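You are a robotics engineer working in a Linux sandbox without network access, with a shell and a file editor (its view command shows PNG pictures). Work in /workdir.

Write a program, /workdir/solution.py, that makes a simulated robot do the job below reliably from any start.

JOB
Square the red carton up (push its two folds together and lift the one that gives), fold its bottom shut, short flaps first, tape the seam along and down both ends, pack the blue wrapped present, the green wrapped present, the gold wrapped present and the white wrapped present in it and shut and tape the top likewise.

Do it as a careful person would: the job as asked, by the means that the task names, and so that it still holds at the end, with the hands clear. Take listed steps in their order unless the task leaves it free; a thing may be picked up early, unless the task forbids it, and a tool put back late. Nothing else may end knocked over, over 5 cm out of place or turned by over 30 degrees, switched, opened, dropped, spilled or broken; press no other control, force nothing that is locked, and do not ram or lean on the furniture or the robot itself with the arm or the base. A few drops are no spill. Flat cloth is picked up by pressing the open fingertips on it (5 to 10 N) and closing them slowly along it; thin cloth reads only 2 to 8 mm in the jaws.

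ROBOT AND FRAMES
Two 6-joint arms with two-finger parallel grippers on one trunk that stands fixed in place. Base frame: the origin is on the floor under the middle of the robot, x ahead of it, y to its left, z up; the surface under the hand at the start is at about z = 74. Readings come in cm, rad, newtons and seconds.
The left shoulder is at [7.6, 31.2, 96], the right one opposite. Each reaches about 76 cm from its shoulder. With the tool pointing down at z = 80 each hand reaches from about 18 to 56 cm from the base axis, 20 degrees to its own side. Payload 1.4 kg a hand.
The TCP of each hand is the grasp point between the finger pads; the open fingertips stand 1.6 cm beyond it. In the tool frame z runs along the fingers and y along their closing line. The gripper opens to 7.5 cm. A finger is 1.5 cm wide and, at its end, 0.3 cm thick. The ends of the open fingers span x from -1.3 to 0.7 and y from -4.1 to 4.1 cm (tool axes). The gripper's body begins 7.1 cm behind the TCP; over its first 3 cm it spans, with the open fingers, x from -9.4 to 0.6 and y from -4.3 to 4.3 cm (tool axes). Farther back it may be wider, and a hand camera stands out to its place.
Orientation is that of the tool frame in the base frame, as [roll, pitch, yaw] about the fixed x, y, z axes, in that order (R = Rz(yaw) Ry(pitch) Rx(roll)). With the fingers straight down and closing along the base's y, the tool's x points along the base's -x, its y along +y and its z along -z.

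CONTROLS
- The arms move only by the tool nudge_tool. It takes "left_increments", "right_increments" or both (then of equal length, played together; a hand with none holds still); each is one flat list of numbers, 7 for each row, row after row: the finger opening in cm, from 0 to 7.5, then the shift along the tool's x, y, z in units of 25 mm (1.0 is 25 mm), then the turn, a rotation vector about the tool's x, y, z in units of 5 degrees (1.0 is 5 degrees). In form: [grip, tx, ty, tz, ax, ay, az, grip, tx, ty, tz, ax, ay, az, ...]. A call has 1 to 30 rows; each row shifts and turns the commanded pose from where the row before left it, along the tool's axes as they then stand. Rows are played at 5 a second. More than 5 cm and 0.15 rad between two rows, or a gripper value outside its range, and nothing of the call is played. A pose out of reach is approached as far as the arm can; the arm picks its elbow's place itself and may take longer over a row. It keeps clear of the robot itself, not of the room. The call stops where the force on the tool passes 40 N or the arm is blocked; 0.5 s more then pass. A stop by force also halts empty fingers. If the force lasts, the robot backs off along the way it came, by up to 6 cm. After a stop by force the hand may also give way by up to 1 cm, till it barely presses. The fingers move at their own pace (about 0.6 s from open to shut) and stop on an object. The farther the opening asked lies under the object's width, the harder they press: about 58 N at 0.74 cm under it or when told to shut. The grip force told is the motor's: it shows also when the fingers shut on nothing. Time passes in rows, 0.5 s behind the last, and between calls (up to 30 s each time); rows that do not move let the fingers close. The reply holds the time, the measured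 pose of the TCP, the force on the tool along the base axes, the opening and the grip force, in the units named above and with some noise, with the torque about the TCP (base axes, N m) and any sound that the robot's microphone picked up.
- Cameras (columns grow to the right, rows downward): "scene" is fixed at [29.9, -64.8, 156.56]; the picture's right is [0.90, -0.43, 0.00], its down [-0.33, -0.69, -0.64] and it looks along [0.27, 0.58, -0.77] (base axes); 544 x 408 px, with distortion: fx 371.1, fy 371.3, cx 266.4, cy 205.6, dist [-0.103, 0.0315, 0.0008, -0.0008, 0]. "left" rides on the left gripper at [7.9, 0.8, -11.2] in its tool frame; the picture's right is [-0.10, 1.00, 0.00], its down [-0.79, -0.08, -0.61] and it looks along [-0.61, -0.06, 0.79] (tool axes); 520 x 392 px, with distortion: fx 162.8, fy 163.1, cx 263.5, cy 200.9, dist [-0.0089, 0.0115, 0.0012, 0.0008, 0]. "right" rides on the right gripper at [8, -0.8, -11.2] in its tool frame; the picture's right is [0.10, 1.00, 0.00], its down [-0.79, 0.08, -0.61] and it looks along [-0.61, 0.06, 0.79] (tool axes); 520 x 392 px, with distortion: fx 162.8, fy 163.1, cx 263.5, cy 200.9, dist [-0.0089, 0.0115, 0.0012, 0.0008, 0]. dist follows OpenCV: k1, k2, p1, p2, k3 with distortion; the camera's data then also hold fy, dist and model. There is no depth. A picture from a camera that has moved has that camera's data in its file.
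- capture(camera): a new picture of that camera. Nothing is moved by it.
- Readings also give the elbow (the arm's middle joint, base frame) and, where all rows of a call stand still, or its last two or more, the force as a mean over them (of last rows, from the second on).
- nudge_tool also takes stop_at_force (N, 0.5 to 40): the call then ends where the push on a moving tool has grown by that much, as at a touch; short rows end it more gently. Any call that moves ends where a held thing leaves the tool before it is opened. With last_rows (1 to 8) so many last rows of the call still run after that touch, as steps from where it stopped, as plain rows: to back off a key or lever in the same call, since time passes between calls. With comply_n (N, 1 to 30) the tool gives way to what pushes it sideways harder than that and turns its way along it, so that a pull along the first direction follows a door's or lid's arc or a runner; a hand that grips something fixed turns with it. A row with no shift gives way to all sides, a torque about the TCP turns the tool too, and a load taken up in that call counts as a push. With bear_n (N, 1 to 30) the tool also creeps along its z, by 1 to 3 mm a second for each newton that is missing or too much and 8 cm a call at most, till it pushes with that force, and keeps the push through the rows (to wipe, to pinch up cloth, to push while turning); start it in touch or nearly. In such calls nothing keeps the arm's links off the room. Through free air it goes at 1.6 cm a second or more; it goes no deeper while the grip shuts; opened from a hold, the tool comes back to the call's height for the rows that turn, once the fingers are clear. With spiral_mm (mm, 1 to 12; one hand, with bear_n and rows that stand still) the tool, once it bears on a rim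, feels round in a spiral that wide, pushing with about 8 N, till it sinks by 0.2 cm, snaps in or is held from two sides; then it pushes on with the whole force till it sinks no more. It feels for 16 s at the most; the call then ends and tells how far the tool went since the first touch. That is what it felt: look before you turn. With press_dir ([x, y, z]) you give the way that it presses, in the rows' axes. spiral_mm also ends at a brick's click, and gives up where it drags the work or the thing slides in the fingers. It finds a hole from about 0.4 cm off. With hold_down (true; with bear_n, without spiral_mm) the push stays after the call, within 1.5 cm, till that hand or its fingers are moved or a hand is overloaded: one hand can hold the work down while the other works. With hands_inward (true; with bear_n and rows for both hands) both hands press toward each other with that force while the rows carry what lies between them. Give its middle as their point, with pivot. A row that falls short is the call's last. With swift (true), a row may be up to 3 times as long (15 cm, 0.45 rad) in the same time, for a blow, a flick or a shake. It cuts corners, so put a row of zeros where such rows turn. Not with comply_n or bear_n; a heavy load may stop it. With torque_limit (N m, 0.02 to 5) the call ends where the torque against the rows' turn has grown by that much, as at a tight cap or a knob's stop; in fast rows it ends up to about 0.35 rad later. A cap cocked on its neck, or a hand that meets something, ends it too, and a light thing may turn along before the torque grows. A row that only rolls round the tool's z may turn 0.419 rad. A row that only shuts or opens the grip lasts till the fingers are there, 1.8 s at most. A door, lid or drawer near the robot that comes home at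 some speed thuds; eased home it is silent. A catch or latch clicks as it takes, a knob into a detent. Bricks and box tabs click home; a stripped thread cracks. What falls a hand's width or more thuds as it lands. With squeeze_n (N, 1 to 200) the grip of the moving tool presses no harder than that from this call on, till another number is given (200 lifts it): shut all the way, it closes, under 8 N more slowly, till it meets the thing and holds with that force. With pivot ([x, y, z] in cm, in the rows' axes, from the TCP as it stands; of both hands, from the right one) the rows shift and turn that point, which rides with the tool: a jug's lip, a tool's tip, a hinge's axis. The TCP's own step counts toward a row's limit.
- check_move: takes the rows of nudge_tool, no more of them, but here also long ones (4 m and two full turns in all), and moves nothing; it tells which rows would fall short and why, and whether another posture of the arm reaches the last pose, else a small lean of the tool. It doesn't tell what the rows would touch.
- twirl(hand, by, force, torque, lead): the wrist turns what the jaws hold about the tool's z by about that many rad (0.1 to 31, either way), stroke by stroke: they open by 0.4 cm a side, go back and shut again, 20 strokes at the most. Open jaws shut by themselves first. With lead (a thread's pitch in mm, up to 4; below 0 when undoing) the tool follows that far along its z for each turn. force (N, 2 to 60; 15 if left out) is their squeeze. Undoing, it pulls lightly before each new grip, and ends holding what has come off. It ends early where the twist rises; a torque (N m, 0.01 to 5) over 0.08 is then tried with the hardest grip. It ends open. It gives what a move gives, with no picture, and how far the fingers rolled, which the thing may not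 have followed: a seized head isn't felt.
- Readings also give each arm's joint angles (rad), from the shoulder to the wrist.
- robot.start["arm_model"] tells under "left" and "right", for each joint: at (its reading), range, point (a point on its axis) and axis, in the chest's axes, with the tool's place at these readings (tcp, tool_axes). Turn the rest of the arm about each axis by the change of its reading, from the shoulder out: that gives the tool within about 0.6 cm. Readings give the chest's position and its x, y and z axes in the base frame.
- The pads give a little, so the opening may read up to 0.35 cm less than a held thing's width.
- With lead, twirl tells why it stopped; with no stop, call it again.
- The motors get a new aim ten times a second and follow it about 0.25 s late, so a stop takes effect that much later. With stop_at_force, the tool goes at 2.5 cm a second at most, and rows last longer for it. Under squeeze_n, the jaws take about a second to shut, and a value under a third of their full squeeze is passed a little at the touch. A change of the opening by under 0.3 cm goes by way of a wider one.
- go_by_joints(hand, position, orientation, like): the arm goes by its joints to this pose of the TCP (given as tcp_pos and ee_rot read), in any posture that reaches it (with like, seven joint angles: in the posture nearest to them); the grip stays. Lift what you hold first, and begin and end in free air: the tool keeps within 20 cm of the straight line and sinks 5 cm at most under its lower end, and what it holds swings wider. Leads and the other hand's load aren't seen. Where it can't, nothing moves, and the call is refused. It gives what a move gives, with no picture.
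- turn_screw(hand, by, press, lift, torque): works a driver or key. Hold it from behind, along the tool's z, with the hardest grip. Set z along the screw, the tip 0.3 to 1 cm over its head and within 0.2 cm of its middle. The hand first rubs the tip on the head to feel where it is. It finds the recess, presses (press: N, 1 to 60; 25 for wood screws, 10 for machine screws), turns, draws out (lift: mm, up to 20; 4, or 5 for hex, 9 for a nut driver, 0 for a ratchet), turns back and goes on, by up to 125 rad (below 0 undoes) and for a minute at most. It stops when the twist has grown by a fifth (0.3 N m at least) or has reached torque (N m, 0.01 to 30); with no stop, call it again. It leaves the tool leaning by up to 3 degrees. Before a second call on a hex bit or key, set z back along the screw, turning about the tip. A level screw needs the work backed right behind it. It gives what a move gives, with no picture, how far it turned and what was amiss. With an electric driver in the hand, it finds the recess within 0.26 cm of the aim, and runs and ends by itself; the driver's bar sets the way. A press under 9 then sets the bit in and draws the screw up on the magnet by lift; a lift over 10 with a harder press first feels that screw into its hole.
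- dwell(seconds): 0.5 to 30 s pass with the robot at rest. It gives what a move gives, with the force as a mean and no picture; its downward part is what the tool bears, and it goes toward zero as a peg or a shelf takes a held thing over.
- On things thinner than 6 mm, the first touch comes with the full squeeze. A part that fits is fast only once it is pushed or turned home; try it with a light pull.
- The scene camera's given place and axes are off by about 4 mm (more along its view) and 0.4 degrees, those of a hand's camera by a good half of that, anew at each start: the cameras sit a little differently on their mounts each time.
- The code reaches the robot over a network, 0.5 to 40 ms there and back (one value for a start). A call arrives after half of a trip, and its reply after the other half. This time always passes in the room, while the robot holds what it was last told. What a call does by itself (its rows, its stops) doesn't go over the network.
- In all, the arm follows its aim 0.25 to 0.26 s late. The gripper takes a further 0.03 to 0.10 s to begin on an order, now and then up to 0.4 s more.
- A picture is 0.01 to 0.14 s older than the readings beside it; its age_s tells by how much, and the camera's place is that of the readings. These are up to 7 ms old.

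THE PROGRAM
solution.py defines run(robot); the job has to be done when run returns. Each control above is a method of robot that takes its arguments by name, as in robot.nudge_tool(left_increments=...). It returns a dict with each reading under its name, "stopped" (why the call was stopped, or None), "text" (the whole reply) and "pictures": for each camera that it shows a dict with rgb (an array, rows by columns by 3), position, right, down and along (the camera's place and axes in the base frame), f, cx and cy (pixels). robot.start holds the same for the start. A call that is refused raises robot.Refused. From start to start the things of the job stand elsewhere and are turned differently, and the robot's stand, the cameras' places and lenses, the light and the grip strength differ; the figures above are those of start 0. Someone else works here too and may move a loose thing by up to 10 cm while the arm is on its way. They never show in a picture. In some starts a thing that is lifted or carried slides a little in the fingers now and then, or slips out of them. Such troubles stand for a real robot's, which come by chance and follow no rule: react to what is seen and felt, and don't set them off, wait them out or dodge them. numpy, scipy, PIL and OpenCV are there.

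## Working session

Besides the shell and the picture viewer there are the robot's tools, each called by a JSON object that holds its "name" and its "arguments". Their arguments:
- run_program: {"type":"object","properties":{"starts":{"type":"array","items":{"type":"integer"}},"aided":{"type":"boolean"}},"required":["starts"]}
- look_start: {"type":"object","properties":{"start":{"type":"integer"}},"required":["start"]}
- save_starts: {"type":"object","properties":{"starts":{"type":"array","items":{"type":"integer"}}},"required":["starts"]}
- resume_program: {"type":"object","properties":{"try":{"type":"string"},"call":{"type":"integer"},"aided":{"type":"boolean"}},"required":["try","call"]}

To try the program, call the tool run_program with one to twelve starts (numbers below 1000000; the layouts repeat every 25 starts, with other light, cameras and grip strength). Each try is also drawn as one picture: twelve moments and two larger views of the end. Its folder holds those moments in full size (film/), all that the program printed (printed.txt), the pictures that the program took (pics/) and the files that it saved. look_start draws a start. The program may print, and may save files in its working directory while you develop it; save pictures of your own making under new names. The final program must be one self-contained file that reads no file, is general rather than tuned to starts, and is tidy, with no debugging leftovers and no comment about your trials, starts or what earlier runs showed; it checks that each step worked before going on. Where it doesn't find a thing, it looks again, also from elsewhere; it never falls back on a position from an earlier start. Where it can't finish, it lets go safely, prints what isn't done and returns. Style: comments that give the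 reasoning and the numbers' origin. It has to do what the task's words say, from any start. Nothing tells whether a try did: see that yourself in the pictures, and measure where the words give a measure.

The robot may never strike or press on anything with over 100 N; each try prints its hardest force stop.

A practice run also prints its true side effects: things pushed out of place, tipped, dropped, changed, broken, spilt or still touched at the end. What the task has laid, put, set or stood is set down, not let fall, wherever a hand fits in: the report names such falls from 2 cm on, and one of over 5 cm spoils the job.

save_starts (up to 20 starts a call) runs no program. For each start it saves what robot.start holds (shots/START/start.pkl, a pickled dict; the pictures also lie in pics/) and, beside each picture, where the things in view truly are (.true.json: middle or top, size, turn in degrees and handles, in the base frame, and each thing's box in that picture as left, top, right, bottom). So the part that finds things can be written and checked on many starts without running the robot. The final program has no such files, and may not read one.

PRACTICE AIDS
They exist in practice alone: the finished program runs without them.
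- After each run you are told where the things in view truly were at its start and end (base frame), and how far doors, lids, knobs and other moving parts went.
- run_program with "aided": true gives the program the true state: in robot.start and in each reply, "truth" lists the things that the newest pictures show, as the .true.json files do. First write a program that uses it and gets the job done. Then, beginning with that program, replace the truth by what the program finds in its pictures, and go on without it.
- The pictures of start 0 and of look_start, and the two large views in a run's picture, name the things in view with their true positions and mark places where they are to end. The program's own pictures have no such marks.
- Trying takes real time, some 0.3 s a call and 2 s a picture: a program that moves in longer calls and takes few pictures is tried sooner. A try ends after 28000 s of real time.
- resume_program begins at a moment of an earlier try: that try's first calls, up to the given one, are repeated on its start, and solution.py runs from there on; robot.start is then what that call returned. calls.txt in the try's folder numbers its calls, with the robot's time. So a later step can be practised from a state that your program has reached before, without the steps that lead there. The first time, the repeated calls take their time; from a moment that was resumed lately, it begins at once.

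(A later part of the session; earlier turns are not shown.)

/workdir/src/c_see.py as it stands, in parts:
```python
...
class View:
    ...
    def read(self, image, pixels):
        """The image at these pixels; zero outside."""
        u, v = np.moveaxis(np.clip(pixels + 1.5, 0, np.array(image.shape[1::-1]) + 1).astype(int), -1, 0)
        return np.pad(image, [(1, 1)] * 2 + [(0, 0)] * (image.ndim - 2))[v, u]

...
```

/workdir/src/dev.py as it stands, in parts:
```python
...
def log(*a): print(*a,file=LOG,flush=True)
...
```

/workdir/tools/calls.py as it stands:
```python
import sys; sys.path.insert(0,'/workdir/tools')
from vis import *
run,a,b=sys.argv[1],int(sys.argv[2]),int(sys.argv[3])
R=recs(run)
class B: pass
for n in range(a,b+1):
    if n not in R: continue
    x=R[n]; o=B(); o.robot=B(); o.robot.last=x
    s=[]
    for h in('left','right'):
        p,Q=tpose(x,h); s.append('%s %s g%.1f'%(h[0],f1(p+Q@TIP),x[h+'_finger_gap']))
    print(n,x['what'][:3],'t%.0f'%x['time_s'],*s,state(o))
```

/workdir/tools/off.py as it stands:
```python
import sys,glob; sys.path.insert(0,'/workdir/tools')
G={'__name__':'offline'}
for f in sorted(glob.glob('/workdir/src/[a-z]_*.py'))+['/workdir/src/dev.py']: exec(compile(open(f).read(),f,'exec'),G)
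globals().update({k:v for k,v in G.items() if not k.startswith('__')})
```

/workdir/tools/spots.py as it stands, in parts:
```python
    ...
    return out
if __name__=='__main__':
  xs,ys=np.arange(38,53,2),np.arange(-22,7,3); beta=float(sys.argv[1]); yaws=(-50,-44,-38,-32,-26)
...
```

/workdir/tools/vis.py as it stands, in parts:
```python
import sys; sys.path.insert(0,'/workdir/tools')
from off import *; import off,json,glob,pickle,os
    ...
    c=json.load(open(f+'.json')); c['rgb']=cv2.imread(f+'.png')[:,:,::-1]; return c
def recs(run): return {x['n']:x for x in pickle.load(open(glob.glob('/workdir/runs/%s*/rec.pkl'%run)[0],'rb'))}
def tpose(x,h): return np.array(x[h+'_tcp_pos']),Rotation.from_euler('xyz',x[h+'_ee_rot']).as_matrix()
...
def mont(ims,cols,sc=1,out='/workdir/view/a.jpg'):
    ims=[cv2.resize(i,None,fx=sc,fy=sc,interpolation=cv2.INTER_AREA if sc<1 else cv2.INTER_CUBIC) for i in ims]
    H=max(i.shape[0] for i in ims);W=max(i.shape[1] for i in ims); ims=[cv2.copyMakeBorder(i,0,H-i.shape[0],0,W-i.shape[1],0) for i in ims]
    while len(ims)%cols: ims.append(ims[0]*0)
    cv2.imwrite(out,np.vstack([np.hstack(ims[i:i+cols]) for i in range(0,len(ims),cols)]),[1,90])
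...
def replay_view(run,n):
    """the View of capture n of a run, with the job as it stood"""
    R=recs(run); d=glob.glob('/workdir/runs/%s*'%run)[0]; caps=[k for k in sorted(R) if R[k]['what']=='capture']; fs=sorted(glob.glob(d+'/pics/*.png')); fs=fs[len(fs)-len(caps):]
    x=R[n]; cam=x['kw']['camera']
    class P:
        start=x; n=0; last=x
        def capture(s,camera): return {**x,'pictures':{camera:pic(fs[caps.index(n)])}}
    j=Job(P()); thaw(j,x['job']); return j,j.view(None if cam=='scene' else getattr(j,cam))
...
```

```bash
cd /workdir && awk '/^275 /{p=1} p' runs/060_start101/log.txt | cut -c1-210 | head -60; echo; awk '/^== gun/{p=1} p' runs/060_start107/log.txt | cut -c1-210 | head -30
```

```text
275 aim 12.5 0.4 g74 at 12.0,0.2,0.4 F -1.5,-1.5,0.9 T h0.4 c0.5 C -0.1,-0.3,0.1
276 aim 12.5 0.8 g74 at 11.8,-0.0,0.7 F -1.4,-1.1,0.7 T h0.4 c0.3 C -0.1,-0.3,0.1
277 aim 12.5 1.2 g74 at 11.5,-0.2,1.0 F -1.0,-0.3,0.0 T h0.3 c0.2 C -0.1,-0.3,0.1
278 aim 12.5 1.6 g74 at 10.7,-0.3,1.1 F -0.5,0.2,-0.4 T h0.4 c0.2 C -0.1,-0.3,0.1
279 aim 10.7 1.2 g74 at 10.4,-0.2,1.0 F 0.5,0.1,-3.1 T h0.5 c0.4 C -0.0,-0.3,0.0
   !! 280 ['heard: rip']
280 aim 10.7 1.0 g74 at 10.3,-0.1,0.8 F -0.1,0.7,-6.6 T h0.7 c0.5 C -0.0,-0.3,0.0
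281 aim 9.0 0.8 g74 at 9.1,0.2,0.8 F -0.5,0.1,-6.0 T h0.8 c0.7 C -0.0,-0.3,0.0
   !! 282 ['heard: rip']
282 aim 7.5 0.8 g74 at 7.6,0.1,0.9 F -0.5,-0.4,-5.5 T h0.7 c0.6 C -0.0,-0.3,0.0
   !! 283 ['heard: rip']
283 aim 6.0 0.9 g74 at 6.1,0.0,0.9 F -0.6,0.0,-5.9 T h0.7 c0.5 C -0.0,-0.3,0.0
   pick hold_aside left 1.00 [ -5. -80.  46.]
   !! 288 ['heard: rip']
288 aim 3.5 0.9 g66 at 3.2,-0.0,0.9 F 0.3,1.0,-6.7 T h0.6 c0.5 C -0.0,-0.3,0.0
   !! 289 ['heard: rip']
289 aim 1.0 0.9 g62 at 0.8,0.0,0.9 F -0.1,0.5,-6.2 T h0.5 c0.5 C -0.0,-0.3,0.0
   !! 290 ['heard: rip']
290 aim -1.5 0.9 g57 at -1.6,0.0,0.9 F -0.5,0.0,-5.6 T h0.5 c0.5 C -0.0,-0.3,0.0
   !! 291 ['heard: rip']
291 aim -4.0 0.9 g53 at -4.0,-0.0,0.9 F -0.8,-0.4,-5.1 T h0.4 c0.3 C -0.0,-0.3,0.0
   !! 292 ['heard: rip']
292 aim -6.5 0.9 g48 at -6.4,-0.0,0.9 F -1.0,-0.4,-5.3 T h0.5 c0.4 C -0.0,-0.3,0.0
   !! 293 ["right hand out of reach, approached as far as the arm can: row 3 (row 3: the arm would meet the robot's body; "]
293 RETRY the gun was stopped ['tape1738', 'run_tape1688', 'go1609'] T 29.6,-7.4,87.1/140 r- bb90 fb90 rb90
   !! 295 ['heard: rip']
   !! 297 ['heard: snap']
307 see 31.9,-5.7,87.0/-31 r92 f90,90,90,90 q0.68 l 0.0,-0.4,0.4,-1.1,-1.2,-1.8 r 0.1,-0.5,-0.3,-0.9,-0.1,3.6 T 31.7,-5.8,87.1/149 r92 bb90 fb90 lb90 rb90 3s
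   pick take_gun right 0.95 [0.]
   !! 308 ['heard: thud']
   pick hover right 1.00 [66.]
   pick hover right 1.00 [66.]
   pick hover right 1.00 [41.]
   pick hover right 1.00 [66.]
321 RETRY the gun is not to be found ['tape1737', 'take_gun1567', 'spy994'] T 31.7,-5.8,87.1/149 r92 bb90 fb90 lb90 rb90
329 see 32.0,-5.7,87.0/-31 r92 f90,90,90,90 q0.71 l 0.0,-0.5,0.4,-1.1,-1.2,-1.9 r 0.1,-0.5,-0.3,-0.8,-0.1,3.7 T 31.7,-5.8,87.1/149 r92 bb90 fb90 lb90 rb90 3s
   pick take_gun right 1.00 [5.]
   pick hover right 1.00 [66.]
   pick hover right 1.00 [66.]
   pick hover right 1.00 [41.]
   pick hover right 1.00 [66.]
343 RETRY the gun is not to be found ['tape1737', 'take_gun1567', 'spy994'] T 31.7,-5.8,87.1/149 r92 bb90 fb90 lb90 rb90
TROUBLE the gun is not to be found

== gun 142 t308
   pick fetching right 1.00 [15.]
   pick gun_stand right 1.00 [ 30.76 -64.    20.  ]
   pick take_gun right 1.00 [5.]
148 took gun gap 2.17 45.0,-56.6,-13.0 T 44.5,-56.5,76.9/-14 t0 T -/145 r- bb53 fb54 rb88
== tape 154 t328
   pick take_gun right 1.00 [0.]
160 took gun gap 2.20 30.8,-63.9,20.3 T 30.2,-63.9,76.9/19 t0 T -/145 r- bb53 fb54 rb88
   pick flatten left 1.00 [-30.  60.]
166 see 40.6,-13.5,87.0/-34 r90 f54,85,52,85 q0.55 l 0.2,1.6,-1.6,3.8,2.3,-0.4 T 40.7,-13.4,87.1/145 r90 bb53 fb53 lb88 rb88 2s
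167 flatten -7.4,-0.0,5.0 -0.3,0.5,1.0 T 40.7,-13.4,87.1/145 r90 bb53 fb53 lb88 rb88
168 flatten -7.5,0.0,4.0 0.6,-1.2,-3.0 T 40.7,-13.4,87.1/145 r90 bb54 fb57 lb88 rb88
169 flatten -7.7,-0.3,1.9 0.2,0.5,-5.9 T 40.9,-13.2,87.1/145 r90 bb68 fb77 ft3 lb89 rb89
170 flatten -8.0,-0.0,0.4 0.6,-0.4,-12.1 T 40.8,-13.2,87.1/144 r91 bb87 fb90 lb90 rb90
171 flatten -8.1,-0.0,0.2 0.6,-0.8,-16.5 T 40.8,-13.2,87.1/144 r91 bb87 fb90 lb90 rb90
173 see 40.5,-13.2,87.0/-35 r91 f90,90,90,90 q0.77 l 0.3,1.5,-0.9,3.1,1.6,-0.4 T 40.8,-13.2,87.1/144 r91 bb87 fb90 lb90 rb90 
174 aim 14.8 2.0 g74 at 14.4,-0.3,1.4 F 0.4,-0.6,1.0 T h-0.7 c0.8 C 0.3,0.2,0.0
175 aim 14.8 -5.0 g74 at 14.4,0.0,-5.0 F 0.7,0.7,-0.7 T h-0.5 c1.0 C 0.3,0.2,0.0
176 aim 12.6 -5.0 g74 at 12.6,-0.0,-5.3 F -1.2,0.2,-0.4 T h-0.6 c0.9 C 0.3,0.2,0.0
177 aim 12.6 -5.0 g74 at 12.4,-0.0,-5.3 F -3.1,0.2,-0.3 T h-0.5 c0.9 C 0.3,0.2,0.0
178 aim 12.4 -5.0 g74 at 12.3,-0.1,-5.4 F -5.1,0.4,-0.1 T h-0.5 c0.9 C 0.3,0.2,0.0
179 aim 12.3 -3.8 g74 at 12.3,-0.2,-4.8 F -5.6,-1.1,1.6 T h-0.4 c0.9 C 0.3,0.2,0.1
180 aim 12.3 -2.6 g74 at 12.2,-0.2,-3.6 F -5.6,-0.8,1.6 T h-0.3 c1.0 C 0.2,0.2,0.2
181 aim 12.2 -1.4 g74 at 12.2,-0.1,-2.4 F -5.5,-0.6,1.5 T h-0.2 c1.1 C 0.2,0.2,0.2
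182 aim 12.2 -1.0 g74 at 12.5,0.1,-1.7 F -2.7,-0.6,0.9 T h-0.2 c1.2 C 0.3,0.2,0.0
182 RETRY the tape does not stick to the far wall ['tape1738', 'run_tape1675'] T 40.8,-13.2,87.1/144 r91 bb88 fb90 lb90 rb90
196 see 40.2,-13.2,87.0/-35 r90 f90,90,90,90 q0.55 l -0.7,1.0,-0.9,2.6,3.7,-0.9 r 0.1,-0.7,-0.3,-3.0,-0.2,1.9 T 40.5,-13.1,87.1/145 r90 bb52 fb53 lb87 rb87 3s
   pick take_gun right 1.00 [0.]
202 took gun gap 2.17 32.5,-65.0,21.6 T 32.1,-64.9,76.9/21 t0 T 40.5,-13.1,87.1/145 r90 bb52 fb53 lb87 rb87
   pick flatten left 1.00 [-30.  60.]
```

```bash
cd /workdir && cat > tools/caps.py <<'EOF'
#!/usr/bin/env python3
"""caps.py run n... : the raw pictures of these captures (n:crop as n:x0,y0,x1,y1); without n lists the captures"""
import sys; sys.path.insert(0,'/workdir/tools')
from vis import *
def capfile(run,n):
    R=recs(run); d=glob.glob('/workdir/runs/%s*'%run)[0]; caps=[k for k in sorted(R) if R[k]['what']=='capture']; fs=sorted(glob.glob(d+'/pics/*.png')); fs=fs[len(fs)-len(caps):]
    return fs[caps.index(n)]
if __name__=='__main__':
    ims=[]; run=None
    for a in sys.argv[1:]:
        if 'start' in a or (len(a)==3 and a[0]=='0'): run=a; continue
        n,*c=a.split(':'); im=cv2.imread(capfile(run,int(n)))
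        if c: x0,y0,x1,y1=map(int,c[0].split(',')); im=cv2.resize(im[y0:y1,x0:x1],(520,int(520*(y1-y0)/(x1-x0))),interpolation=cv2.INTER_CUBIC)
        ims.append(im)
    if ims: mont(ims,int(os.environ.get('C',min(3,len(ims)))),float(os.environ.get('S',1)))
    else: R=recs(run); print(' '.join('%d%s'%(k,R[k]['kw']['camera'][0]) for k in sorted(R) if R[k]['what']=='capture'))
EOF
chmod +x tools/caps.py; tools/caps.py 060_start107; tools/caps.py 060_start101;  awk '/^196 /{p=1} p' runs/060_start107/log.txt | cut -c1-210 | head -30; tools/caps.py 060_start107 172:200,50,500,280 173 060_start101 305 307 309 311
```

```text
3s 4l 5r 7s 8r 10s 11l 14l 30s 31l 32r 35s 36l 37r 40s 41l 42r 57s 58l 63s 64l 65r 69s 70l 71r 76s 77l 78r 81s 82r 89s 90r 93s 94l 95r 108s 109l 110r 128s 129l 130r 140s 141l 142r 144r 156r 165s 166l 172s 173l 194s 195l 196r 198r 207s 208l 220s 221l 222r 224r 233s 234l 246s 247l 248r 250r 259s 260l 261s
3s 4l 5r 7s 8r 10s 11l 14l 27l 29l 45s 46l 47r 50s 51l 52r 55s 56l 57r 72s 73l 79s 80l 81r 85s 86l 87r 92s 93l 94r 97s 98r 105s 106r 109s 110l 111r 125s 126l 127r 145s 146l 147r 157s 158l 159r 161r 173r 182s 183l 189s 190l 243s 244l 245r 247r 255s 256l 262s 263l 305s 306l 307r 309r 311r 312s 314r 315s 317r 318s 320r 321s 327s 328l 329r 331r 333r 334s 336r 337s 339r 340s 342r 343s 344s
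196 see 40.2,-13.2,87.0/-35 r90 f90,90,90,90 q0.55 l -0.7,1.0,-0.9,2.6,3.7,-0.9 r 0.1,-0.7,-0.3,-3.0,-0.2,1.9 T 40.5,-13.1,87.1/145 r90 bb52 fb53 lb87 rb87 3s
   pick take_gun right 1.00 [0.]
202 took gun gap 2.17 32.5,-65.0,21.6 T 32.1,-64.9,76.9/21 t0 T 40.5,-13.1,87.1/145 r90 bb52 fb53 lb87 rb87
   pick flatten left 1.00 [-30.  60.]
208 see 40.3,-13.2,87.0/-34 r90 f90,90,90,90 q0.47 l 0.1,1.6,-1.5,3.9,2.3,-0.5 T 40.5,-13.1,87.1/145 r90 bb52 fb53 lb87 rb87 2s
208 RETRY the carton is not as expected ['tape1738', 'run_tape1667', 'flatten1629', 'look901'] T 40.5,-13.1,87.1/145 r90 bb52 fb53 lb87 rb87
222 see 40.2,-13.2,87.0/-35 r90 f90,90,90,90 q0.58 l -0.7,1.0,-0.9,2.6,3.8,-0.9 r 0.1,-0.7,-0.3,-3.1,-0.2,1.9 T 40.5,-13.1,87.1/145 r90 bb52 fb53 lb87 rb87 3s
   pick take_gun right 1.00 [0.]
228 took gun gap 2.17 32.7,-65.2,22.8 T 32.3,-65.3,76.9/22 t0 T 40.5,-13.1,87.1/145 r90 bb52 fb53 lb87 rb87
   pick flatten left 1.00 [-30.  60.]
234 see 40.3,-13.3,87.0/-34 r90 f90,90,90,90 q0.47 l 0.1,1.6,-1.5,3.9,2.3,-0.5 T 40.5,-13.1,87.1/145 r90 bb52 fb53 lb87 rb87 3s
234 RETRY the carton is not as expected ['tape1738', 'run_tape1667', 'flatten1629', 'look901'] T 40.5,-13.1,87.1/145 r90 bb52 fb53 lb87 rb87
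248 see 40.2,-13.3,87.0/-34 r91 f90,90,90,90 q0.60 l -0.8,1.0,-0.8,2.6,3.8,-0.8 r 0.1,-0.7,-0.4,-3.1,-0.2,1.6 T 40.5,-13.1,87.1/145 r90 bb52 fb53 lb87 rb87 3s
   pick take_gun right 1.00 [0.]
254 took gun gap 2.17 32.7,-65.6,23.0 T 32.4,-65.6,76.9/23 t0 T 40.5,-13.1,87.1/145 r90 bb52 fb53 lb87 rb87
   pick flatten left 1.00 [-30.  60.]
260 see 40.3,-13.2,87.0/-35 r90 f90,90,90,90 q0.47 l 0.1,1.6,-1.5,4.0,2.3,-0.6 T 40.5,-13.1,87.1/145 r90 bb52 fb53 lb87 rb87 3s
260 RETRY the carton is not as expected ['tape1738', 'run_tape1667', 'flatten1629', 'look901'] T 40.5,-13.1,87.1/145 r90 bb52 fb53 lb87 rb87
TROUBLE the carton is not as expected
```

View /workdir/view/a.jpg

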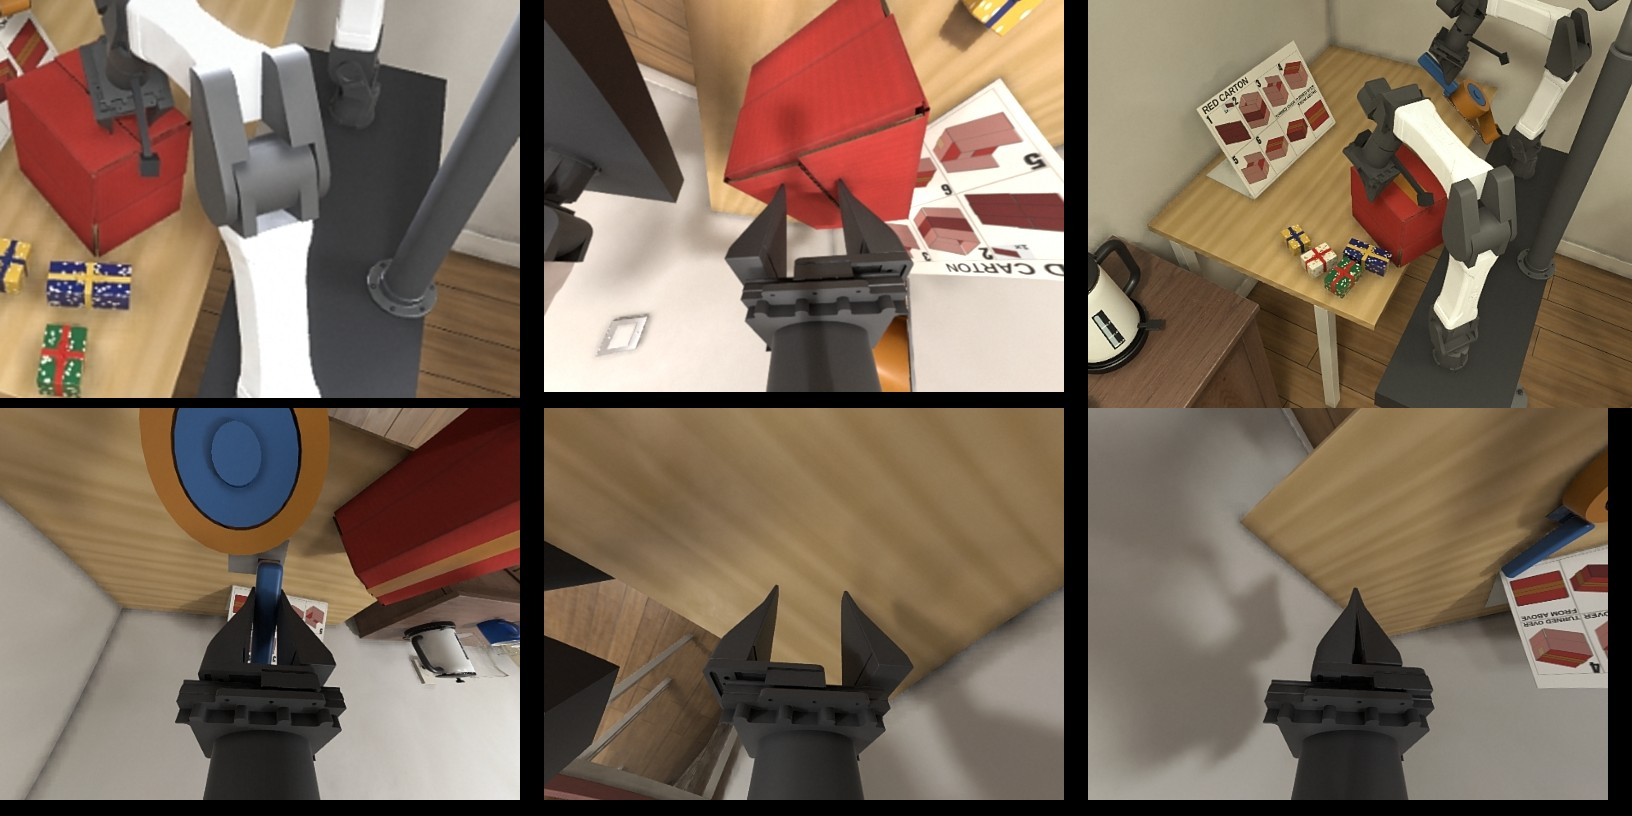

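```bash
cd /workdir && python3 tools/calls.py 060_start101 292 309 | cut -c1-120; python3 tools/calls.py 060_start107 182 197 | cut -c1-120; sed -n 294,309p runs/060_start101/calls.txt | cut -c1-200
```

```text
292 nud t521 l 29.8,1.5,92.5 g0.0 r 18.3,4.9,109.3 g2.2 T 29.6,-7.4,87.1/140 r- bb90 fb90 rb90
293 nud t522 l 29.8,1.5,92.5 g0.0 r 17.2,6.1,109.0 g2.2 T 29.6,-7.4,87.1/140 r- bb90 fb90 rb90
294 nud t524 l 30.2,1.4,92.5 g2.5 r 17.2,6.3,109.5 g2.2 T 29.7,-7.4,87.1/140 r- bb90 fb90 rb90
295 nud t526 l 32.8,8.0,95.6 g2.5 r 17.2,6.3,109.5 g2.2 T 31.8,-5.7,87.1/149 r- bb90 fb90 ft5 rb90
296 nud t527 l 32.8,8.0,95.7 g2.5 r 17.1,6.2,117.6 g2.2 T 31.7,-5.8,87.1/149 r- bb90 fb90 rb90
297 nud t534 l 32.8,8.0,95.7 g2.5 r 56.5,-35.9,94.7 g2.2 T 31.7,-5.8,87.1/149 r- bb90 fb90 rb90
298 nud t537 l 32.8,8.0,95.6 g2.5 r 43.3,-59.8,75.8 g2.2 T 31.7,-5.8,87.1/149 r- bb90 fb90 rb90
299 nud t539 l 32.8,8.0,95.6 g2.5 r 44.7,-60.3,75.4 g2.2 T 31.7,-5.8,87.1/149 r- bb90 fb90 rb90
300 nud t540 l 32.8,8.0,95.6 g2.5 r 44.5,-60.4,75.2 g2.2 T 31.7,-5.8,87.1/149 r- bb90 fb90 rb90
301 nud t541 l 32.8,8.0,95.6 g2.5 r 44.7,-60.7,74.4 g6.2 T 31.7,-5.8,87.1/149 r- bb90 fb90 rb90
302 nud t542 l 32.8,8.0,95.6 g2.5 r 42.7,-59.4,76.7 g6.2 T 31.7,-5.8,87.1/149 r- bb90 fb90 rb90
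303 nud t546 l 31.9,14.7,103.3 g0.0 r 42.7,-59.4,76.7 g6.2 T 31.7,-5.8,87.1/149 r- bb90 fb90 rb90
304 nud t552 l 31.8,14.7,103.3 g0.0 r 32.0,-36.6,102.3 g2.2 T 31.7,-5.8,87.1/149 r- bb90 fb90 rb90
305 cap t552 l 31.8,14.7,103.3 g0.0 r 32.0,-36.6,102.3 g2.2 T 31.7,-5.8,87.1/149 r- bb90 fb90 rb90
306 cap t552 l 31.8,14.7,103.3 g0.0 r 32.0,-36.6,102.3 g2.2 T 31.7,-5.8,87.1/149 r- bb90 fb90 rb90
307 cap t552 l 31.8,14.7,103.3 g0.0 r 32.0,-36.6,102.3 g2.2 T 31.7,-5.8,87.1/149 r92 bb90 fb90 lb90 rb90
308 nud t560 l 31.8,14.7,103.3 g0.0 r 42.8,-59.6,82.3 g6.0 T 31.7,-5.8,87.1/149 r92 bb90 fb90 lb90 rb90
309 cap t560 l 31.8,14.7,103.3 g0.0 r 42.8,-59.6,82.3 g6.0 T 31.7,-5.8,87.1/149 r- bb90 fb90 rb90
182 nud t373 l 33.7,-10.8,93.6 g5.0 r 50.5,-18.0,109.0 g2.2 T 40.8,-13.2,87.1/144 r91 bb88 fb90 lb90 rb90
183 nud t375 l 33.5,-11.2,94.8 g6.5 r 50.7,-18.1,109.1 g2.2 T 40.9,-13.0,87.1/144 r91 bb77 fb85 ft3 lb89 rb90
184 nud t377 l 33.6,-10.9,102.7 g6.5 r 50.7,-18.2,109.1 g2.2 T 40.6,-13.2,87.1/145 r90 bb53 fb53 lb88 rb88
185 nud t379 l 33.6,-10.9,102.7 g6.5 r 50.4,-18.1,117.8 g2.2 T 40.5,-13.1,87.1/145 r90 bb52 fb53 lb87 rb87
186 nud t385 l 33.6,-10.9,102.7 g6.5 r 43.9,-56.9,89.3 g2.2 T 40.5,-13.1,87.1/145 r90 bb52 fb53 lb87 rb87
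187 nud t387 l 33.6,-10.9,102.7 g6.5 r 35.9,-62.6,80.6 g2.2 T 40.5,-13.1,87.1/145 r90 bb52 fb53 lb87 rb87
188 nud t389 l 33.6,-10.9,102.7 g6.5 r 37.4,-63.3,78.1 g2.2 T 40.5,-13.1,87.1/145 r90 bb52 fb53 lb87 rb87
189 nud t390 l 33.6,-10.9,102.7 g6.5 r 37.0,-63.1,77.1 g2.2 T 40.5,-13.1,87.1/145 r90 bb52 fb53 lb87 rb87
190 nud t391 l 33.6,-10.9,102.7 g6.5 r 35.7,-62.5,76.0 g6.2 T 40.5,-13.1,87.1/145 r90 bb52 fb53 lb87 rb87
191 nud t392 l 33.6,-10.9,102.7 g6.5 r 35.6,-62.1,81.7 g6.2 T 40.5,-13.1,87.1/145 r90 bb52 fb53 lb87 rb87
192 nud t394 l 32.4,12.5,106.7 g0.0 r 35.6,-62.2,81.7 g6.2 T 40.5,-13.1,87.1/145 r90 bb52 fb53 lb87 rb87
193 nud t400 l 32.3,12.4,106.7 g0.0 r 32.0,-37.9,105.9 g0.0 T 40.5,-13.1,87.1/145 r90 bb52 fb53 lb87 rb87
194 cap t400 l 32.3,12.4,106.7 g0.0 r 32.0,-37.9,105.9 g0.0 T 40.5,-13.1,87.1/145 r90 bb52 fb53 lb87 rb87
195 cap t400 l 32.3,12.4,106.7 g0.0 r 32.0,-37.9,105.9 g0.0 T 40.5,-13.1,87.1/145 r90 bb52 fb53 lb87 rb87
196 cap t400 l 32.3,12.4,106.7 g0.0 r 32.0,-37.9,105.9 g0.0 T 40.5,-13.1,87.1/145 r90 bb52 fb53 lb87 rb87
197 nud t408 l 32.3,12.5,106.7 g0.0 r 35.7,-62.2,87.5 g6.0 T 40.5,-13.1,87.1/145 r90 bb52 fb53 lb87 rb87
294 523.8 s nudge_tool
295 525.5 s nudge_tool
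296 527.3 s nudge_tool
297 534.2 s nudge_tool
298 537.2 s nudge_tool
299 538.9 s nudge_tool
300 539.9 s nudge_tool
301 540.6 s nudge_tool
302 542.1 s nudge_tool
303 546.5 s nudge_tool
304 551.7 s nudge_tool
305 551.7 s capture
306 551.8 s capture
307 551.9 s capture
308 559.7 s nudge_tool
309 559.7 s capture
```

```bash
cd /workdir && cat > tools/gunt.py <<'EOF'
import sys; sys.path.insert(0,'/workdir/tools')
from vis import *
for s in sys.argv[1:]:
    R=recs(s); L=open(glob.glob('/workdir/runs/%s*/log.txt'%s)[0]).read().splitlines()
    ns=[int(l.split()[0]) for l in L if 'took gun' in l]
    out=[]
    for n in ns[:2]:
        row=[]
        for k in range(n,n+22):
            if k not in R: break
            x=R[k]; g=[t for t in x.get('truth',[]) if t['name']=='blue tape gun']
            if not g or x['right_finger_gap']>3: 
                if x['right_finger_gap']>3: break
                continue
            g=g[0]; p,Q=tpose(x,'right'); h=(np.array(g['handles'][0])-p)@Q; c=(np.array(g['centre'])-p)@Q; d=c-h
            row.append('%d:%.0f'%(k-n,np.degrees(np.arctan2(d[2],abs(d[0])))))
        out.append(' '.join(row))
    print(s,' || '.join(out))
print(g)
EOF
python3 tools/gunt.py 060_start10{0,1,2,4,6,7,8} 060_start11{0,1}
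```

```text
060_start100 0:14 1:14 2:13 3:13 4:13 || 0:13 1:13 2:17 3:16 4:16 5:16 6:16 7:16 8:16 9:16 10:16 11:16 12:16 13:16 14:16 15:17 16:16 17:16 18:16 19:16 20:16 21:16
060_start101 0:31 1:32 2:30 3:30 4:30 || 0:15 1:15 2:15 3:15 4:15 5:15 6:15 7:15 8:15 9:15 10:15 11:15 12:15 13:15 14:14 15:15 16:15 17:14 18:14 19:14 20:15 21:15
060_start102 0:16 1:17 2:17 3:17 4:16 || 0:17 1:17 2:14 3:14 4:14 5:14 6:14 7:14 8:14 9:14 10:14 11:14 12:14 13:14 14:14 15:14 16:14 17:14 18:14 19:14 20:14 21:14
060_start104 0:16 1:17 2:15 3:15 4:14 || 0:14 1:14 2:13 3:14 4:13 5:13 6:14 7:13 8:13 9:13 10:13 11:13 12:13 13:13 14:13 15:13 16:13 17:13 18:13 19:13 20:13 21:13
060_start106 0:14 1:14 2:14 3:14 4:13 || 0:13 1:14 2:15 3:15 4:15 5:15 6:15 7:15 8:15 9:15 10:14 11:14 12:14 13:14 14:14 15:14 16:14 17:14 18:15 19:14 20:14 21:15
060_start107 0:15 1:15 2:17 3:17 4:16 || 0:17 1:27 2:25 3:24 4:24 5:24 6:24 7:24 8:24 9:24 10:24 11:24 12:24 13:24 14:24 15:24 16:24 17:24 18:25 19:25 20:24 21:24
060_start108 0:34 1:34 2:34 3:34 4:34 || 0:14 1:15 2:16 3:15 4:16 5:16 6:16 7:16 8:16 9:16 10:16 11:16 12:16 13:16 14:16 15:16 16:16 17:16 18:16 19:16 20:16 21:16
060_start110 0:18 1:18 2:20 3:20 4:19 || 0:15 1:16 2:17 3:16 4:16 5:16 6:16 7:16 8:16 9:16 10:16 11:16 12:16 13:16 14:16 15:16 16:17 17:16 18:16 19:17 20:16 21:16
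060_start111 0:20 1:21 2:17 3:17 4:17 || 0:11 1:12 2:15 3:15 4:15 5:15 6:15 7:15 8:15 9:15 10:15 11:15 12:15 13:15 14:15 15:15 16:15 17:15 18:14 19:15 20:15 21:15
{'name': 'blue tape gun', 'centre': [52.4, -20.4, 105.9], 'size': [30.7, 12.5, 5.8], 'yaw': -36.0, 'tilt': 90, 'foot_top_z': [89.4, 122.4], 'handles': [[48.9, -17.9, 114.4]]}
```

```bash
cd /workdir && for s in 108:missed 106:'did not turn' 103:RETRY; do n=${s%%:*}; echo "### $n"; grep -m1 -B7 -A3 "${s#*:}" runs/060_start$n/log.txt | cut -c1-200; done
```

```text
### 108
   pick hover right 1.00 [66.]
8 see 45.9,-25.5,74.6/-124 r2 f0,0,0,0 q0.88 r -0.2,-0.3,0.5,-0.2,-0.8,1.7 T 45.7,-25.3,74.7/- r2  
   pick hover left 1.00 [66.]
11 see 45.8,-25.5,74.6/-124 r2 f0,0,0,0 q0.89 l -0.1,0.6,-0.7,1.7,1.9,-0.5 T 45.7,-25.3,74.7/- r2  
== clear 11 t10
   pick hold blue left 1.00 [180.  56.]
18 took blue gap 0.00 31.0,-7.8,122.6 T 31.9,0.2,75.9/-56 t0 T 45.7,-25.3,74.7/- r2 
18 RETRY the hand missed the blue present ['clear_table1906', 'move_present1888', 'take_present1799', 'grasp938'] T 45.7,-25.3,74.7/- r2 
26 see 46.0,-25.5,74.8/-124 r3 f0,0,0,0 q0.90 l -0.3,0.3,-0.5,1.4,2.1,-1.0 r -0.0,-0.4,0.6,-0.6,-1.6,1.5 T 45.7,-25.3,74.7/- r2  
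   pick hold blue left 1.00 [180.  56.]
   pick hold blue left 1.00 [180.  56.]
### 106
304 see 40.1,-12.5,87.0/-36 r91 f90,90,90,90 q0.62 l 0.2,0.7,-1.2,1.6,2.4,0.4 r -0.5,0.1,-0.2,1.7,1.1,0.2 T 40.5,-12.8,87.1/143 r91 bb90 fb90 lb90 rb90 3s
311 see 41.3,-10.9,87.0/-10 r92 f90,90,90,90 q0.68 l 0.3,0.6,-1.6,1.8,2.8,0.8 r -0.2,-0.1,0.1,1.6,1.0,-0.6 T 41.7,-11.3,87.1/169 r91 bb90 fb90 lb90 rb90 3s
== turn2 311 t553
   pick turn_over left 1.00 [30. 12. 24.  1.]
   pick turn_over right 1.00 [30. 24. 24. -1.]
318 see 41.2,-11.0,87.0/-10 r91 f90,90,90,90 q0.72 l 0.2,0.7,-1.5,1.5,3.2,1.3 r -0.3,-0.3,0.3,1.7,1.0,0.4 T 41.7,-11.3,87.1/169 r91 bb90 fb90 lb90 
325 see 41.3,-11.1,87.0/-11 r91 f90,90,90,90 q0.71 l -0.2,0.7,-0.4,1.3,2.7,0.0 r 0.5,-0.3,0.2,0.9,0.8,-1.2 T 41.7,-11.3,87.1/168 r91 bb90 fb90 rb90 3s
325 RETRY the carton did not turn ['tip1993', 'turn_over1326'] T 41.7,-11.3,87.1/168 r91 bb90 fb90 rb90
333 see 41.4,-11.1,87.0/-11 r91 f90,90,90,90 q0.76 l -0.0,1.1,-0.9,3.3,2.8,-0.1 r -0.3,0.5,-0.2,2.1,0.3,-0.3 T 41.7,-11.3,87.1/168 r- bb90 fb90 rb90 
   pick turn_over left 1.00 [30. 12. 24.  1.]
   pick turn_over right 1.00 [30. 24. 24. -1.]
### 103
139 T 41.0,-15.2,87.1/144 r91 bb90 bt6 fb90 lb90 rb90
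144 see 41.3,-15.4,87.0/-36 r90 f53,85,53,85 q0.85 l 0.6,0.6,-2.3,3.6,1.8,-0.1 r -0.3,-0.0,0.4,1.0,-0.9,-0.7 T 41.1,-15.2,87.1/144 r- bb53 fb55 lb88 rb88 
== gun 144 t300
   pick fetching right 0.67 [45.]
   pick gun_stand right 1.00 [ 44.07 -64.    30.  ]
   pick take_gun right 1.00 [10.]
   pick take_gun right 0.95 [15.]
148 RETRY the right hand cannot reach [ 60. -68.  81.] ['turn_gun1732', 'take_gun1568', 'travel392'] T 41.1,-15.2,87.1/144 r- bb53 fb54 lb88 rb88
156 see 40.4,-15.2,87.0/-34 r90 f53,86,55,85 q0.72 l 0.2,1.5,-1.4,5.5,3.3,-1.4 r 0.1,-0.3,0.2,-0.4,-1.3,-1.4 T 40.2,-15.0,87.1/146 r- bb53 fb53 lb88 rb88 
   pick fetching right -0.41 [45.]
156 RETRY no room or reach for the right hand ['turn_gun1730', 'fetching1556', 'choose2132', 'choose424'] T 40.2,-15.0,87.1/146 r- bb53 fb53 lb88 rb88
```

```bash
cd /workdir && sed -n '/^== square/,$p' runs/060_start109/log.txt | cut -c1-170 | head -24; echo; sed -n '/^== square/,$p' runs/060_start105/log.txt | cut -c1-170 | head -24
```

```text
== square 17 t19
26 see 40.1,-10.6,74.6/-96 r2 f0,0,0,0 q0.84 l 0.6,-1.2,1.0,-3.5,-3.8,0.3 r -0.5,0.2,-1.1,2.2,3.4,-2.1 T 39.9,-10.7,74.7/-95 r2  
34 see 37.4,-12.1,74.6/-95 r2 f0,0,0,0 q0.81 l 0.1,-1.6,1.2,-5.4,-3.5,0.2 r -0.2,0.2,-1.0,2.6,2.8,-1.9 T 36.7,-12.2,74.7/-94 r2  
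   pick raise_fold left 0.91 [-2.    0.15]
   pick raise_fold right 0.91 [-3.5   0.15]
39 see 37.2,-12.2,74.6/-95 r2 f0,0,0,0 q0.87 l 0.5,-0.6,0.5,-1.6,-4.8,0.3 r 0.5,0.8,0.4,4.2,2.3,-3.3 T 36.7,-12.2,74.7/-94 r2  
   pick raise_fold left 0.91 [-2.    0.15]
   pick raise_fold right 0.91 [-3.5   0.15]
44 see 37.1,-12.3,74.6/-95 r2 f0,0,0,0 q0.88 l 0.6,-0.6,0.5,-1.6,-5.0,0.5 r 0.5,0.7,0.4,4.2,2.4,-3.4 T 36.7,-12.2,74.7/-94 r2  
60 see 41.5,5.9,80.6/-103 r129 f0,0,0,0 q0.32 l 0.7,-0.2,0.1,-0.2,-5.3,0.4 T 39.8,3.0,86.1/-105 r75  7s
60 RETRY the carton is not as expected ['square1268', 'bend1244', 'look901'] T 39.8,3.0,86.1/-105 r75 
68 see 42.1,6.0,79.5/-115 r140 f0,0,0,0 q0.62 l 0.4,-1.3,0.6,-3.8,-4.8,0.2 r -0.0,0.8,-0.8,3.8,2.4,-1.9 T 41.7,6.3,79.9/-116 r30  3s
71 see 41.8,6.2,79.6/-116 r139 f0,0,0,0 q0.70 r 0.7,-0.8,-1.2,-0.1,4.7,-1.5 T 41.7,6.3,79.9/-116 r30  
76 see 42.4,6.6,79.2/-116 r142 f0,0,0,0 q0.66 l 0.3,-1.1,0.5,-3.4,-4.7,0.2 T 41.7,6.3,79.9/-116 r30  3s
80 see 42.3,6.3,79.3/-116 r141 f0,0,0,0 q0.64 l 0.3,-1.2,0.5,-3.5,-4.8,0.1 T 41.7,6.3,79.9/-116 r30  
84 see 42.3,6.4,79.3/-116 r141 f0,0,0,0 q0.65 l 0.3,-1.2,0.5,-3.4,-4.9,0.1 T 41.7,6.3,79.9/-116 r30  2s
92 see 41.8,5.4,77.1/-103 r160 f0,0,0,0 q0.72 l 0.4,-1.5,0.6,-4.3,-5.1,0.0 r 0.2,0.7,-0.8,3.9,2.2,-2.2 T 40.8,5.8,77.3/-103 r15  4s
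92 RETRY the carton did not stay square ['square1273'] T 40.8,5.8,77.3/-103 r15 
100 see 41.8,5.5,77.0/-103 r161 f0,0,0,0 q0.74 l 0.3,-1.5,0.5,-4.4,-5.2,0.1 r 0.2,0.7,-0.8,3.8,2.0,-2.3 T 40.8,5.8,77.3/-103 r15  
103 see 41.7,5.7,77.3/-104 r158 f0,0,0,0 q0.67 r 0.9,-1.0,-0.8,0.0,4.5,-2.1 T 40.8,5.8,77.3/-103 r15  
109 see 41.1,5.1,76.3/-104 r-14 f0,0,0,0 q0.68 l 0.3,-1.3,0.4,-3.8,-5.1,0.3 T 40.0,4.5,77.1/-104 r13  6s
117 see 41.1,4.5,76.7/-105 r163 f0,0,0,0 q0.72 l 0.3,-1.4,0.5,-4.1,-5.3,0.0 r 0.2,0.9,-0.8,4.1,2.2,-2.2 T 40.0,4.5,77.1/-104 r13  
117 RETRY the carton did not stay square ['square1273'] T 40.0,4.5,77.1/-104 r13 
125 see 41.0,4.2,76.6/-104 r163 f0,0,0,0 q0.75 l 0.3,-1.5,0.5,-4.5,-5.2,0.0 r 0.2,0.8,-0.9,3.8,2.2,-2.4 T 40.0,4.5,77.1/-104 r13  

== square 37 t60
   !! 38 ['left hand out of reach, approached as far as the arm can: row 29 (row 29: the arm would meet the other arm; sh']
   !! 39 ['left hand out of reach, approached as far as the arm can: row 1 (row 1: the arm would meet the other arm; shor']
   !! 40 ['right hand out of reach, approached as far as the arm can: row 1 (row 1: the arm would meet the other arm; sho']
   !! 41 ['right hand out of reach, approached as far as the arm can: row 1 (row 1: the arm would meet the other arm; sho']
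41 RETRY the right hand was stopped on its way ['square1259', 'raise_fold1184', 'lay_out1171', 'drag1152', 'take_up923', 'park915', 'travel404'] T -/- r2 
49 see 53.3,-26.4,74.7/13 r2 f0,0,0,0 q0.86 l -0.2,-0.0,0.5,-0.7,-0.6,-0.7 r 0.5,-0.1,-0.3,0.4,-1.1,0.5 T 53.0,-26.5,74.7/13 r2  
57 see 47.1,-23.7,74.7/-16 r2 f0,0,0,0 q0.84 l 0.0,0.3,0.2,0.1,-0.5,-0.6 r 0.4,-0.2,0.1,0.3,-1.1,0.3 T 46.9,-23.6,74.7/-16 r2  
65 see 43.8,-22.3,74.7/-61 r2 f0,0,0,0 q0.86 l 0.1,0.5,0.1,-0.3,-0.6,-0.7 r 0.5,-0.4,0.2,0.1,-1.1,-0.3 T -/- r2  
73 see 44.6,-21.6,74.7/-76 r2 f0,0,0,0 q0.82 l 0.1,0.5,0.0,-0.3,-0.5,-0.6 r 0.4,-0.4,0.1,0.4,-0.8,-0.1 T 44.3,-21.5,74.7/-76 r2  
81 see 44.4,-20.7,74.7/-79 r2 f0,0,0,0 q0.88 l 0.1,0.5,0.0,-0.3,-0.5,-0.9 r 0.4,-0.5,0.1,0.4,-0.9,-0.2 T 44.1,-20.6,74.7/-78 r2  
   !! 86 ["right hand out of reach, approached as far as the arm can: row 4 (row 4: the arm can't take that pose from thi"]
89 see 45.3,-21.4,74.7/-79 r2 f0,0,0,0 q0.75 l 0.4,0.4,-0.1,-1.1,0.4,-0.5 r 0.6,-1.0,0.2,-0.2,-0.8,-0.0 T 45.1,-21.2,74.8/-78 r2  
   pick raise_fold left 0.72 [-2.    0.15]
   pick raise_fold right 0.88 [-2.    0.35]
94 see 44.6,-20.8,74.7/-79 r2 f0,0,0,0 q0.85 l 0.2,0.5,0.2,-0.8,-1.2,-0.9 r 0.5,-0.7,-0.2,-0.1,-1.5,-0.5 T 44.2,-20.6,74.7/-78 r2  
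102 see 44.7,-22.3,74.7/-90 r2 f0,0,0,0 q0.88 l 0.3,0.3,0.1,-0.6,-0.5,-1.2 r 0.4,-0.6,0.1,0.5,-1.1,-0.2 T 44.3,-22.1,74.7/-90 r2  
   pick raise_fold left 0.91 [-2.    0.15]
   pick raise_fold right 0.91 [-2.    0.15]
107 see 44.6,-22.2,74.7/-90 r2 f0,0,0,0 q0.88 l 0.2,0.5,0.1,-1.0,-1.2,-0.9 r 0.5,-0.6,-0.3,-0.2,-1.4,-0.5 T 44.3,-22.1,74.7/-90 r2  
   pick raise_fold left 0.91 [-2.    0.15]
   pick raise_fold right 0.91 [-2.    0.15]
112 see 44.5,-22.2,74.7/-90 r2 f0,0,0,0 q0.88 l 0.2,0.5,0.1,-1.0,-1.1,-0.9 r 0.5,-0.6,-0.3,-0.1,-1.4,-0.5 T 44.3,-22.1,74.7/-90 r2  
133 see 44.9,-7.9,80.0/-91 r135 f0,0,0,0 q0.83 l 0.2,0.5,0.2,-1.2,-1.2,-0.7 T 44.7,-7.8,80.0/- r135  
```

```bash
cd /workdir && sed -n '/^== turn2 /,$p' runs/060_start106/log.txt | cut -c1-170 | sed -n 8,20p; python3 tools/calls.py 060_start106 318 326 | cut -c1-130;  python3 tools/calls.py 060_start109 44 60 | cut -c1-130; python3 tools/calls.py 060_start108 11 19 | cut -c1-130; tools/caps.py 060_start108 14 060_start103 146 148 060_start106 323 060_start109 59 60
```

```text
   pick turn_over left 1.00 [30. 12. 24.  1.]
   pick turn_over right 1.00 [30. 24. 24. -1.]
339 see 41.2,-11.1,87.0/-11 r91 f90,90,90,90 q0.73 l 0.1,0.5,-1.5,1.5,3.3,0.8 r -0.3,-0.2,0.3,1.9,1.2,0.6 T 41.7,-11.3,87.1/168 r91 bb90 fb90 lb90 
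346 see 40.6,-10.8,85.4/-10 r90 f90,90,90,90 q0.70 l -0.2,0.7,-0.5,1.6,2.9,0.1 r 0.5,-0.3,0.3,1.2,1.0,-1.3 T 41.2,-11.2,85.4/80 r91 bb90 fb90 3s
== turn3 346 t633
   pick turn_over left 0.85 [40. 12. 30.  1.]
   pick turn_over right 0.79 [30. 24. 36. -1.]
351 see 40.5,-10.9,85.4/-10 r91 f90,90,90,90 q0.83 l -0.1,0.5,-1.4,1.6,3.2,0.6 r -0.2,-0.1,0.4,2.1,1.1,0.5 T 41.2,-11.2,85.4/80 r91 fb90 
359 see 41.3,-11.8,79.2/-6 r91 f90,90,90,90 q0.77 l -0.2,0.7,-0.4,1.4,2.4,-0.1 r 0.5,-0.1,0.2,0.9,1.0,-1.5 T 41.7,-12.0,79.2/-5 r91 fb90 
== face 359 t660
   pick swivel right 1.00 [  0. -10.   1.  -1.   1.]
363 see 41.8,-11.4,79.2/-5 r89 f0,0,0,0 q0.68 r -0.5,0.0,-0.0,0.7,1.0,-0.7 T 41.7,-12.0,79.2/-5 r91 bb90 lb90 rb90 2s
371 see 41.3,-12.3,79.2/18 r90 f0,0,0,0 q0.61 r -0.5,-0.0,0.0,0.8,0.7,-0.9 T 41.5,-12.9,79.2/17 r91 bb90 lb90 rb90 2s
318 cap t573 l 43.4,1.0,89.0 g6.0 r 39.3,-23.5,86.8 g6.0 T 41.7,-11.3,87.1/169 r91 bb90 fb90 lb90
319 nud t574 l 42.7,-1.1,89.0 g6.0 r 39.6,-21.5,87.0 g6.0 T 41.7,-11.3,87.1/169 r91 bb90 fb90 lb90
320 nud t577 l 42.0,-3.5,89.2 g6.0 r 39.7,-19.2,87.1 g6.0 T 41.7,-11.2,87.1/168 r91 bb90 fb90 lb90
321 nud t582 l 43.5,-3.9,91.8 g6.0 r 40.3,-19.4,89.4 g6.0 T 42.8,-11.6,90.4/169 r91 bb90 fb90 lb90
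322 nud t586 l 43.6,0.4,86.3 g6.0 r 38.4,-23.1,84.9 g6.0 T 41.7,-11.3,87.1/168 r91 bb90 fb90 lb90
323 cap t586 l 43.6,0.4,86.3 g6.0 r 38.4,-23.1,84.9 g6.0 T 41.7,-11.3,87.1/168 r91 bb90 fb90 rb90
324 cap t586 l 43.6,0.4,86.3 g6.0 r 38.4,-23.1,84.9 g6.0 T 41.7,-11.3,87.1/168 r91 bb90 fb90 rb90
325 cap t586 l 43.6,0.4,86.3 g6.0 r 38.4,-23.1,84.9 g6.0 T 41.7,-11.3,87.1/168 r91 bb90 fb90 rb90
326 nud t590 l 43.6,0.4,86.4 g7.5 r 38.4,-23.1,84.9 g7.5 T 41.7,-11.3,87.1/168 r91 bb90 fb90 rb90
44 cap t63 l 36.1,9.1,81.9 g0.0 r 31.6,-33.3,81.8 g0.8 T 36.7,-12.2,74.7/-94 r2 
45 nud t65 l 36.0,9.0,75.6 g0.0 r 31.5,-33.3,75.5 g0.8 T 36.7,-12.2,74.7/-94 r2 
46 nud t66 l 35.8,9.2,73.6 g0.0 r 31.5,-33.6,73.8 g0.8 T 36.7,-12.2,74.7/-94 r2 
47 nud t68 l 35.7,8.1,73.6 g0.0 r 31.7,-32.5,73.8 g0.8 T 36.7,-12.2,74.7/-94 r2 
48 nud t70 l 35.5,7.7,73.6 g0.0 r 31.3,-31.7,74.0 g0.8 T 36.6,-12.1,74.7/-95 r2 
49 nud t72 l 35.5,7.8,73.6 g0.0 r 31.5,-31.5,76.5 g0.8 T 36.7,-11.9,75.9/-95 r2 
50 nud t73 l 35.6,7.9,73.7 g0.0 r 31.8,-30.4,79.8 g0.8 T 36.9,-11.3,77.5/-95 r17 
51 nud t74 l 35.7,7.9,73.6 g0.0 r 31.2,-29.0,82.2 g0.8 T 36.5,-10.7,78.8/-96 r30 
52 nud t76 l 35.7,8.0,73.6 g0.0 r 31.6,-26.4,85.5 g0.8 T 36.7,-9.4,80.3/-96 r45 
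53 nud t77 l 35.7,8.0,73.6 g0.0 r 32.2,-22.8,88.2 g0.8 T 36.9,-7.8,81.6/-96 r60 
54 nud t78 l 35.7,8.0,73.6 g0.0 r 32.4,-20.0,89.7 g0.8 T 37.0,-6.5,82.3/-96 r71 
55 nud t80 l 35.7,8.0,73.6 g0.0 r 32.7,-18.4,89.1 g3.0 T 37.1,-5.2,82.3/-96 r81 
56 nud t81 l 35.7,8.0,73.6 g0.0 r 32.9,-14.7,89.5 g3.0 T 37.2,-3.5,82.4/-96 r94 
57 nud t84 l 36.5,17.9,89.6 g0.0 r 33.1,-15.1,89.1 g3.0 T 40.0,1.1,88.1/-108 r67 
58 nud t87 l 37.3,18.7,90.4 g0.0 r 31.0,-10.3,80.9 g2.9 T 39.8,3.0,86.1/-104 r75 
59 cap t87 l 37.3,18.7,90.4 g0.0 r 31.0,-10.3,80.9 g2.9 T 39.8,3.0,86.1/-104 r75 
60 cap t87 l 37.3,18.7,90.4 g0.0 r 31.0,-10.3,80.9 g2.9 T 39.8,3.0,86.1/-105 r75 
11 cap t10 l 41.6,3.5,100.6 g0.0 r 40.9,-49.6,99.3 g0.0 T 45.7,-25.3,74.7/- r2 
12 nud t16 l 41.6,3.5,100.6 g0.0 r 27.3,-42.0,103.5 g0.0 T 45.7,-25.3,74.7/- r2 
13 nud t18 l 32.9,-9.2,83.6 g7.5 r 27.3,-42.0,103.5 g0.0 T 45.7,-25.3,74.7/- r2 
14 cap t18 l 32.9,-9.2,83.6 g7.5 r 27.3,-42.0,103.5 g0.0 T 45.7,-25.3,74.7/- r2 
15 nud t19 l 32.2,-10.1,82.2 g7.5 r 27.3,-42.0,103.5 g0.0 T 45.7,-25.3,74.7/- r2 
16 nud t20 l 32.3,-10.4,80.2 g7.5 r 27.3,-42.0,103.5 g0.0 T 45.7,-25.3,74.7/- r2 
17 nud t22 l 32.2,-10.6,76.4 g7.5 r 27.3,-42.0,103.5 g0.0 T 45.7,-25.3,74.7/- r2 
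18 nud t27 l 32.1,-10.5,76.2 g0.0 r 27.3,-42.0,103.5 g0.0 T 45.7,-25.3,74.7/- r2 
19 nud t28 l 32.2,-10.5,76.3 g2.5 r 27.3,-41.9,103.4 g2.5 T 45.7,-25.3,74.7/- r2 
```

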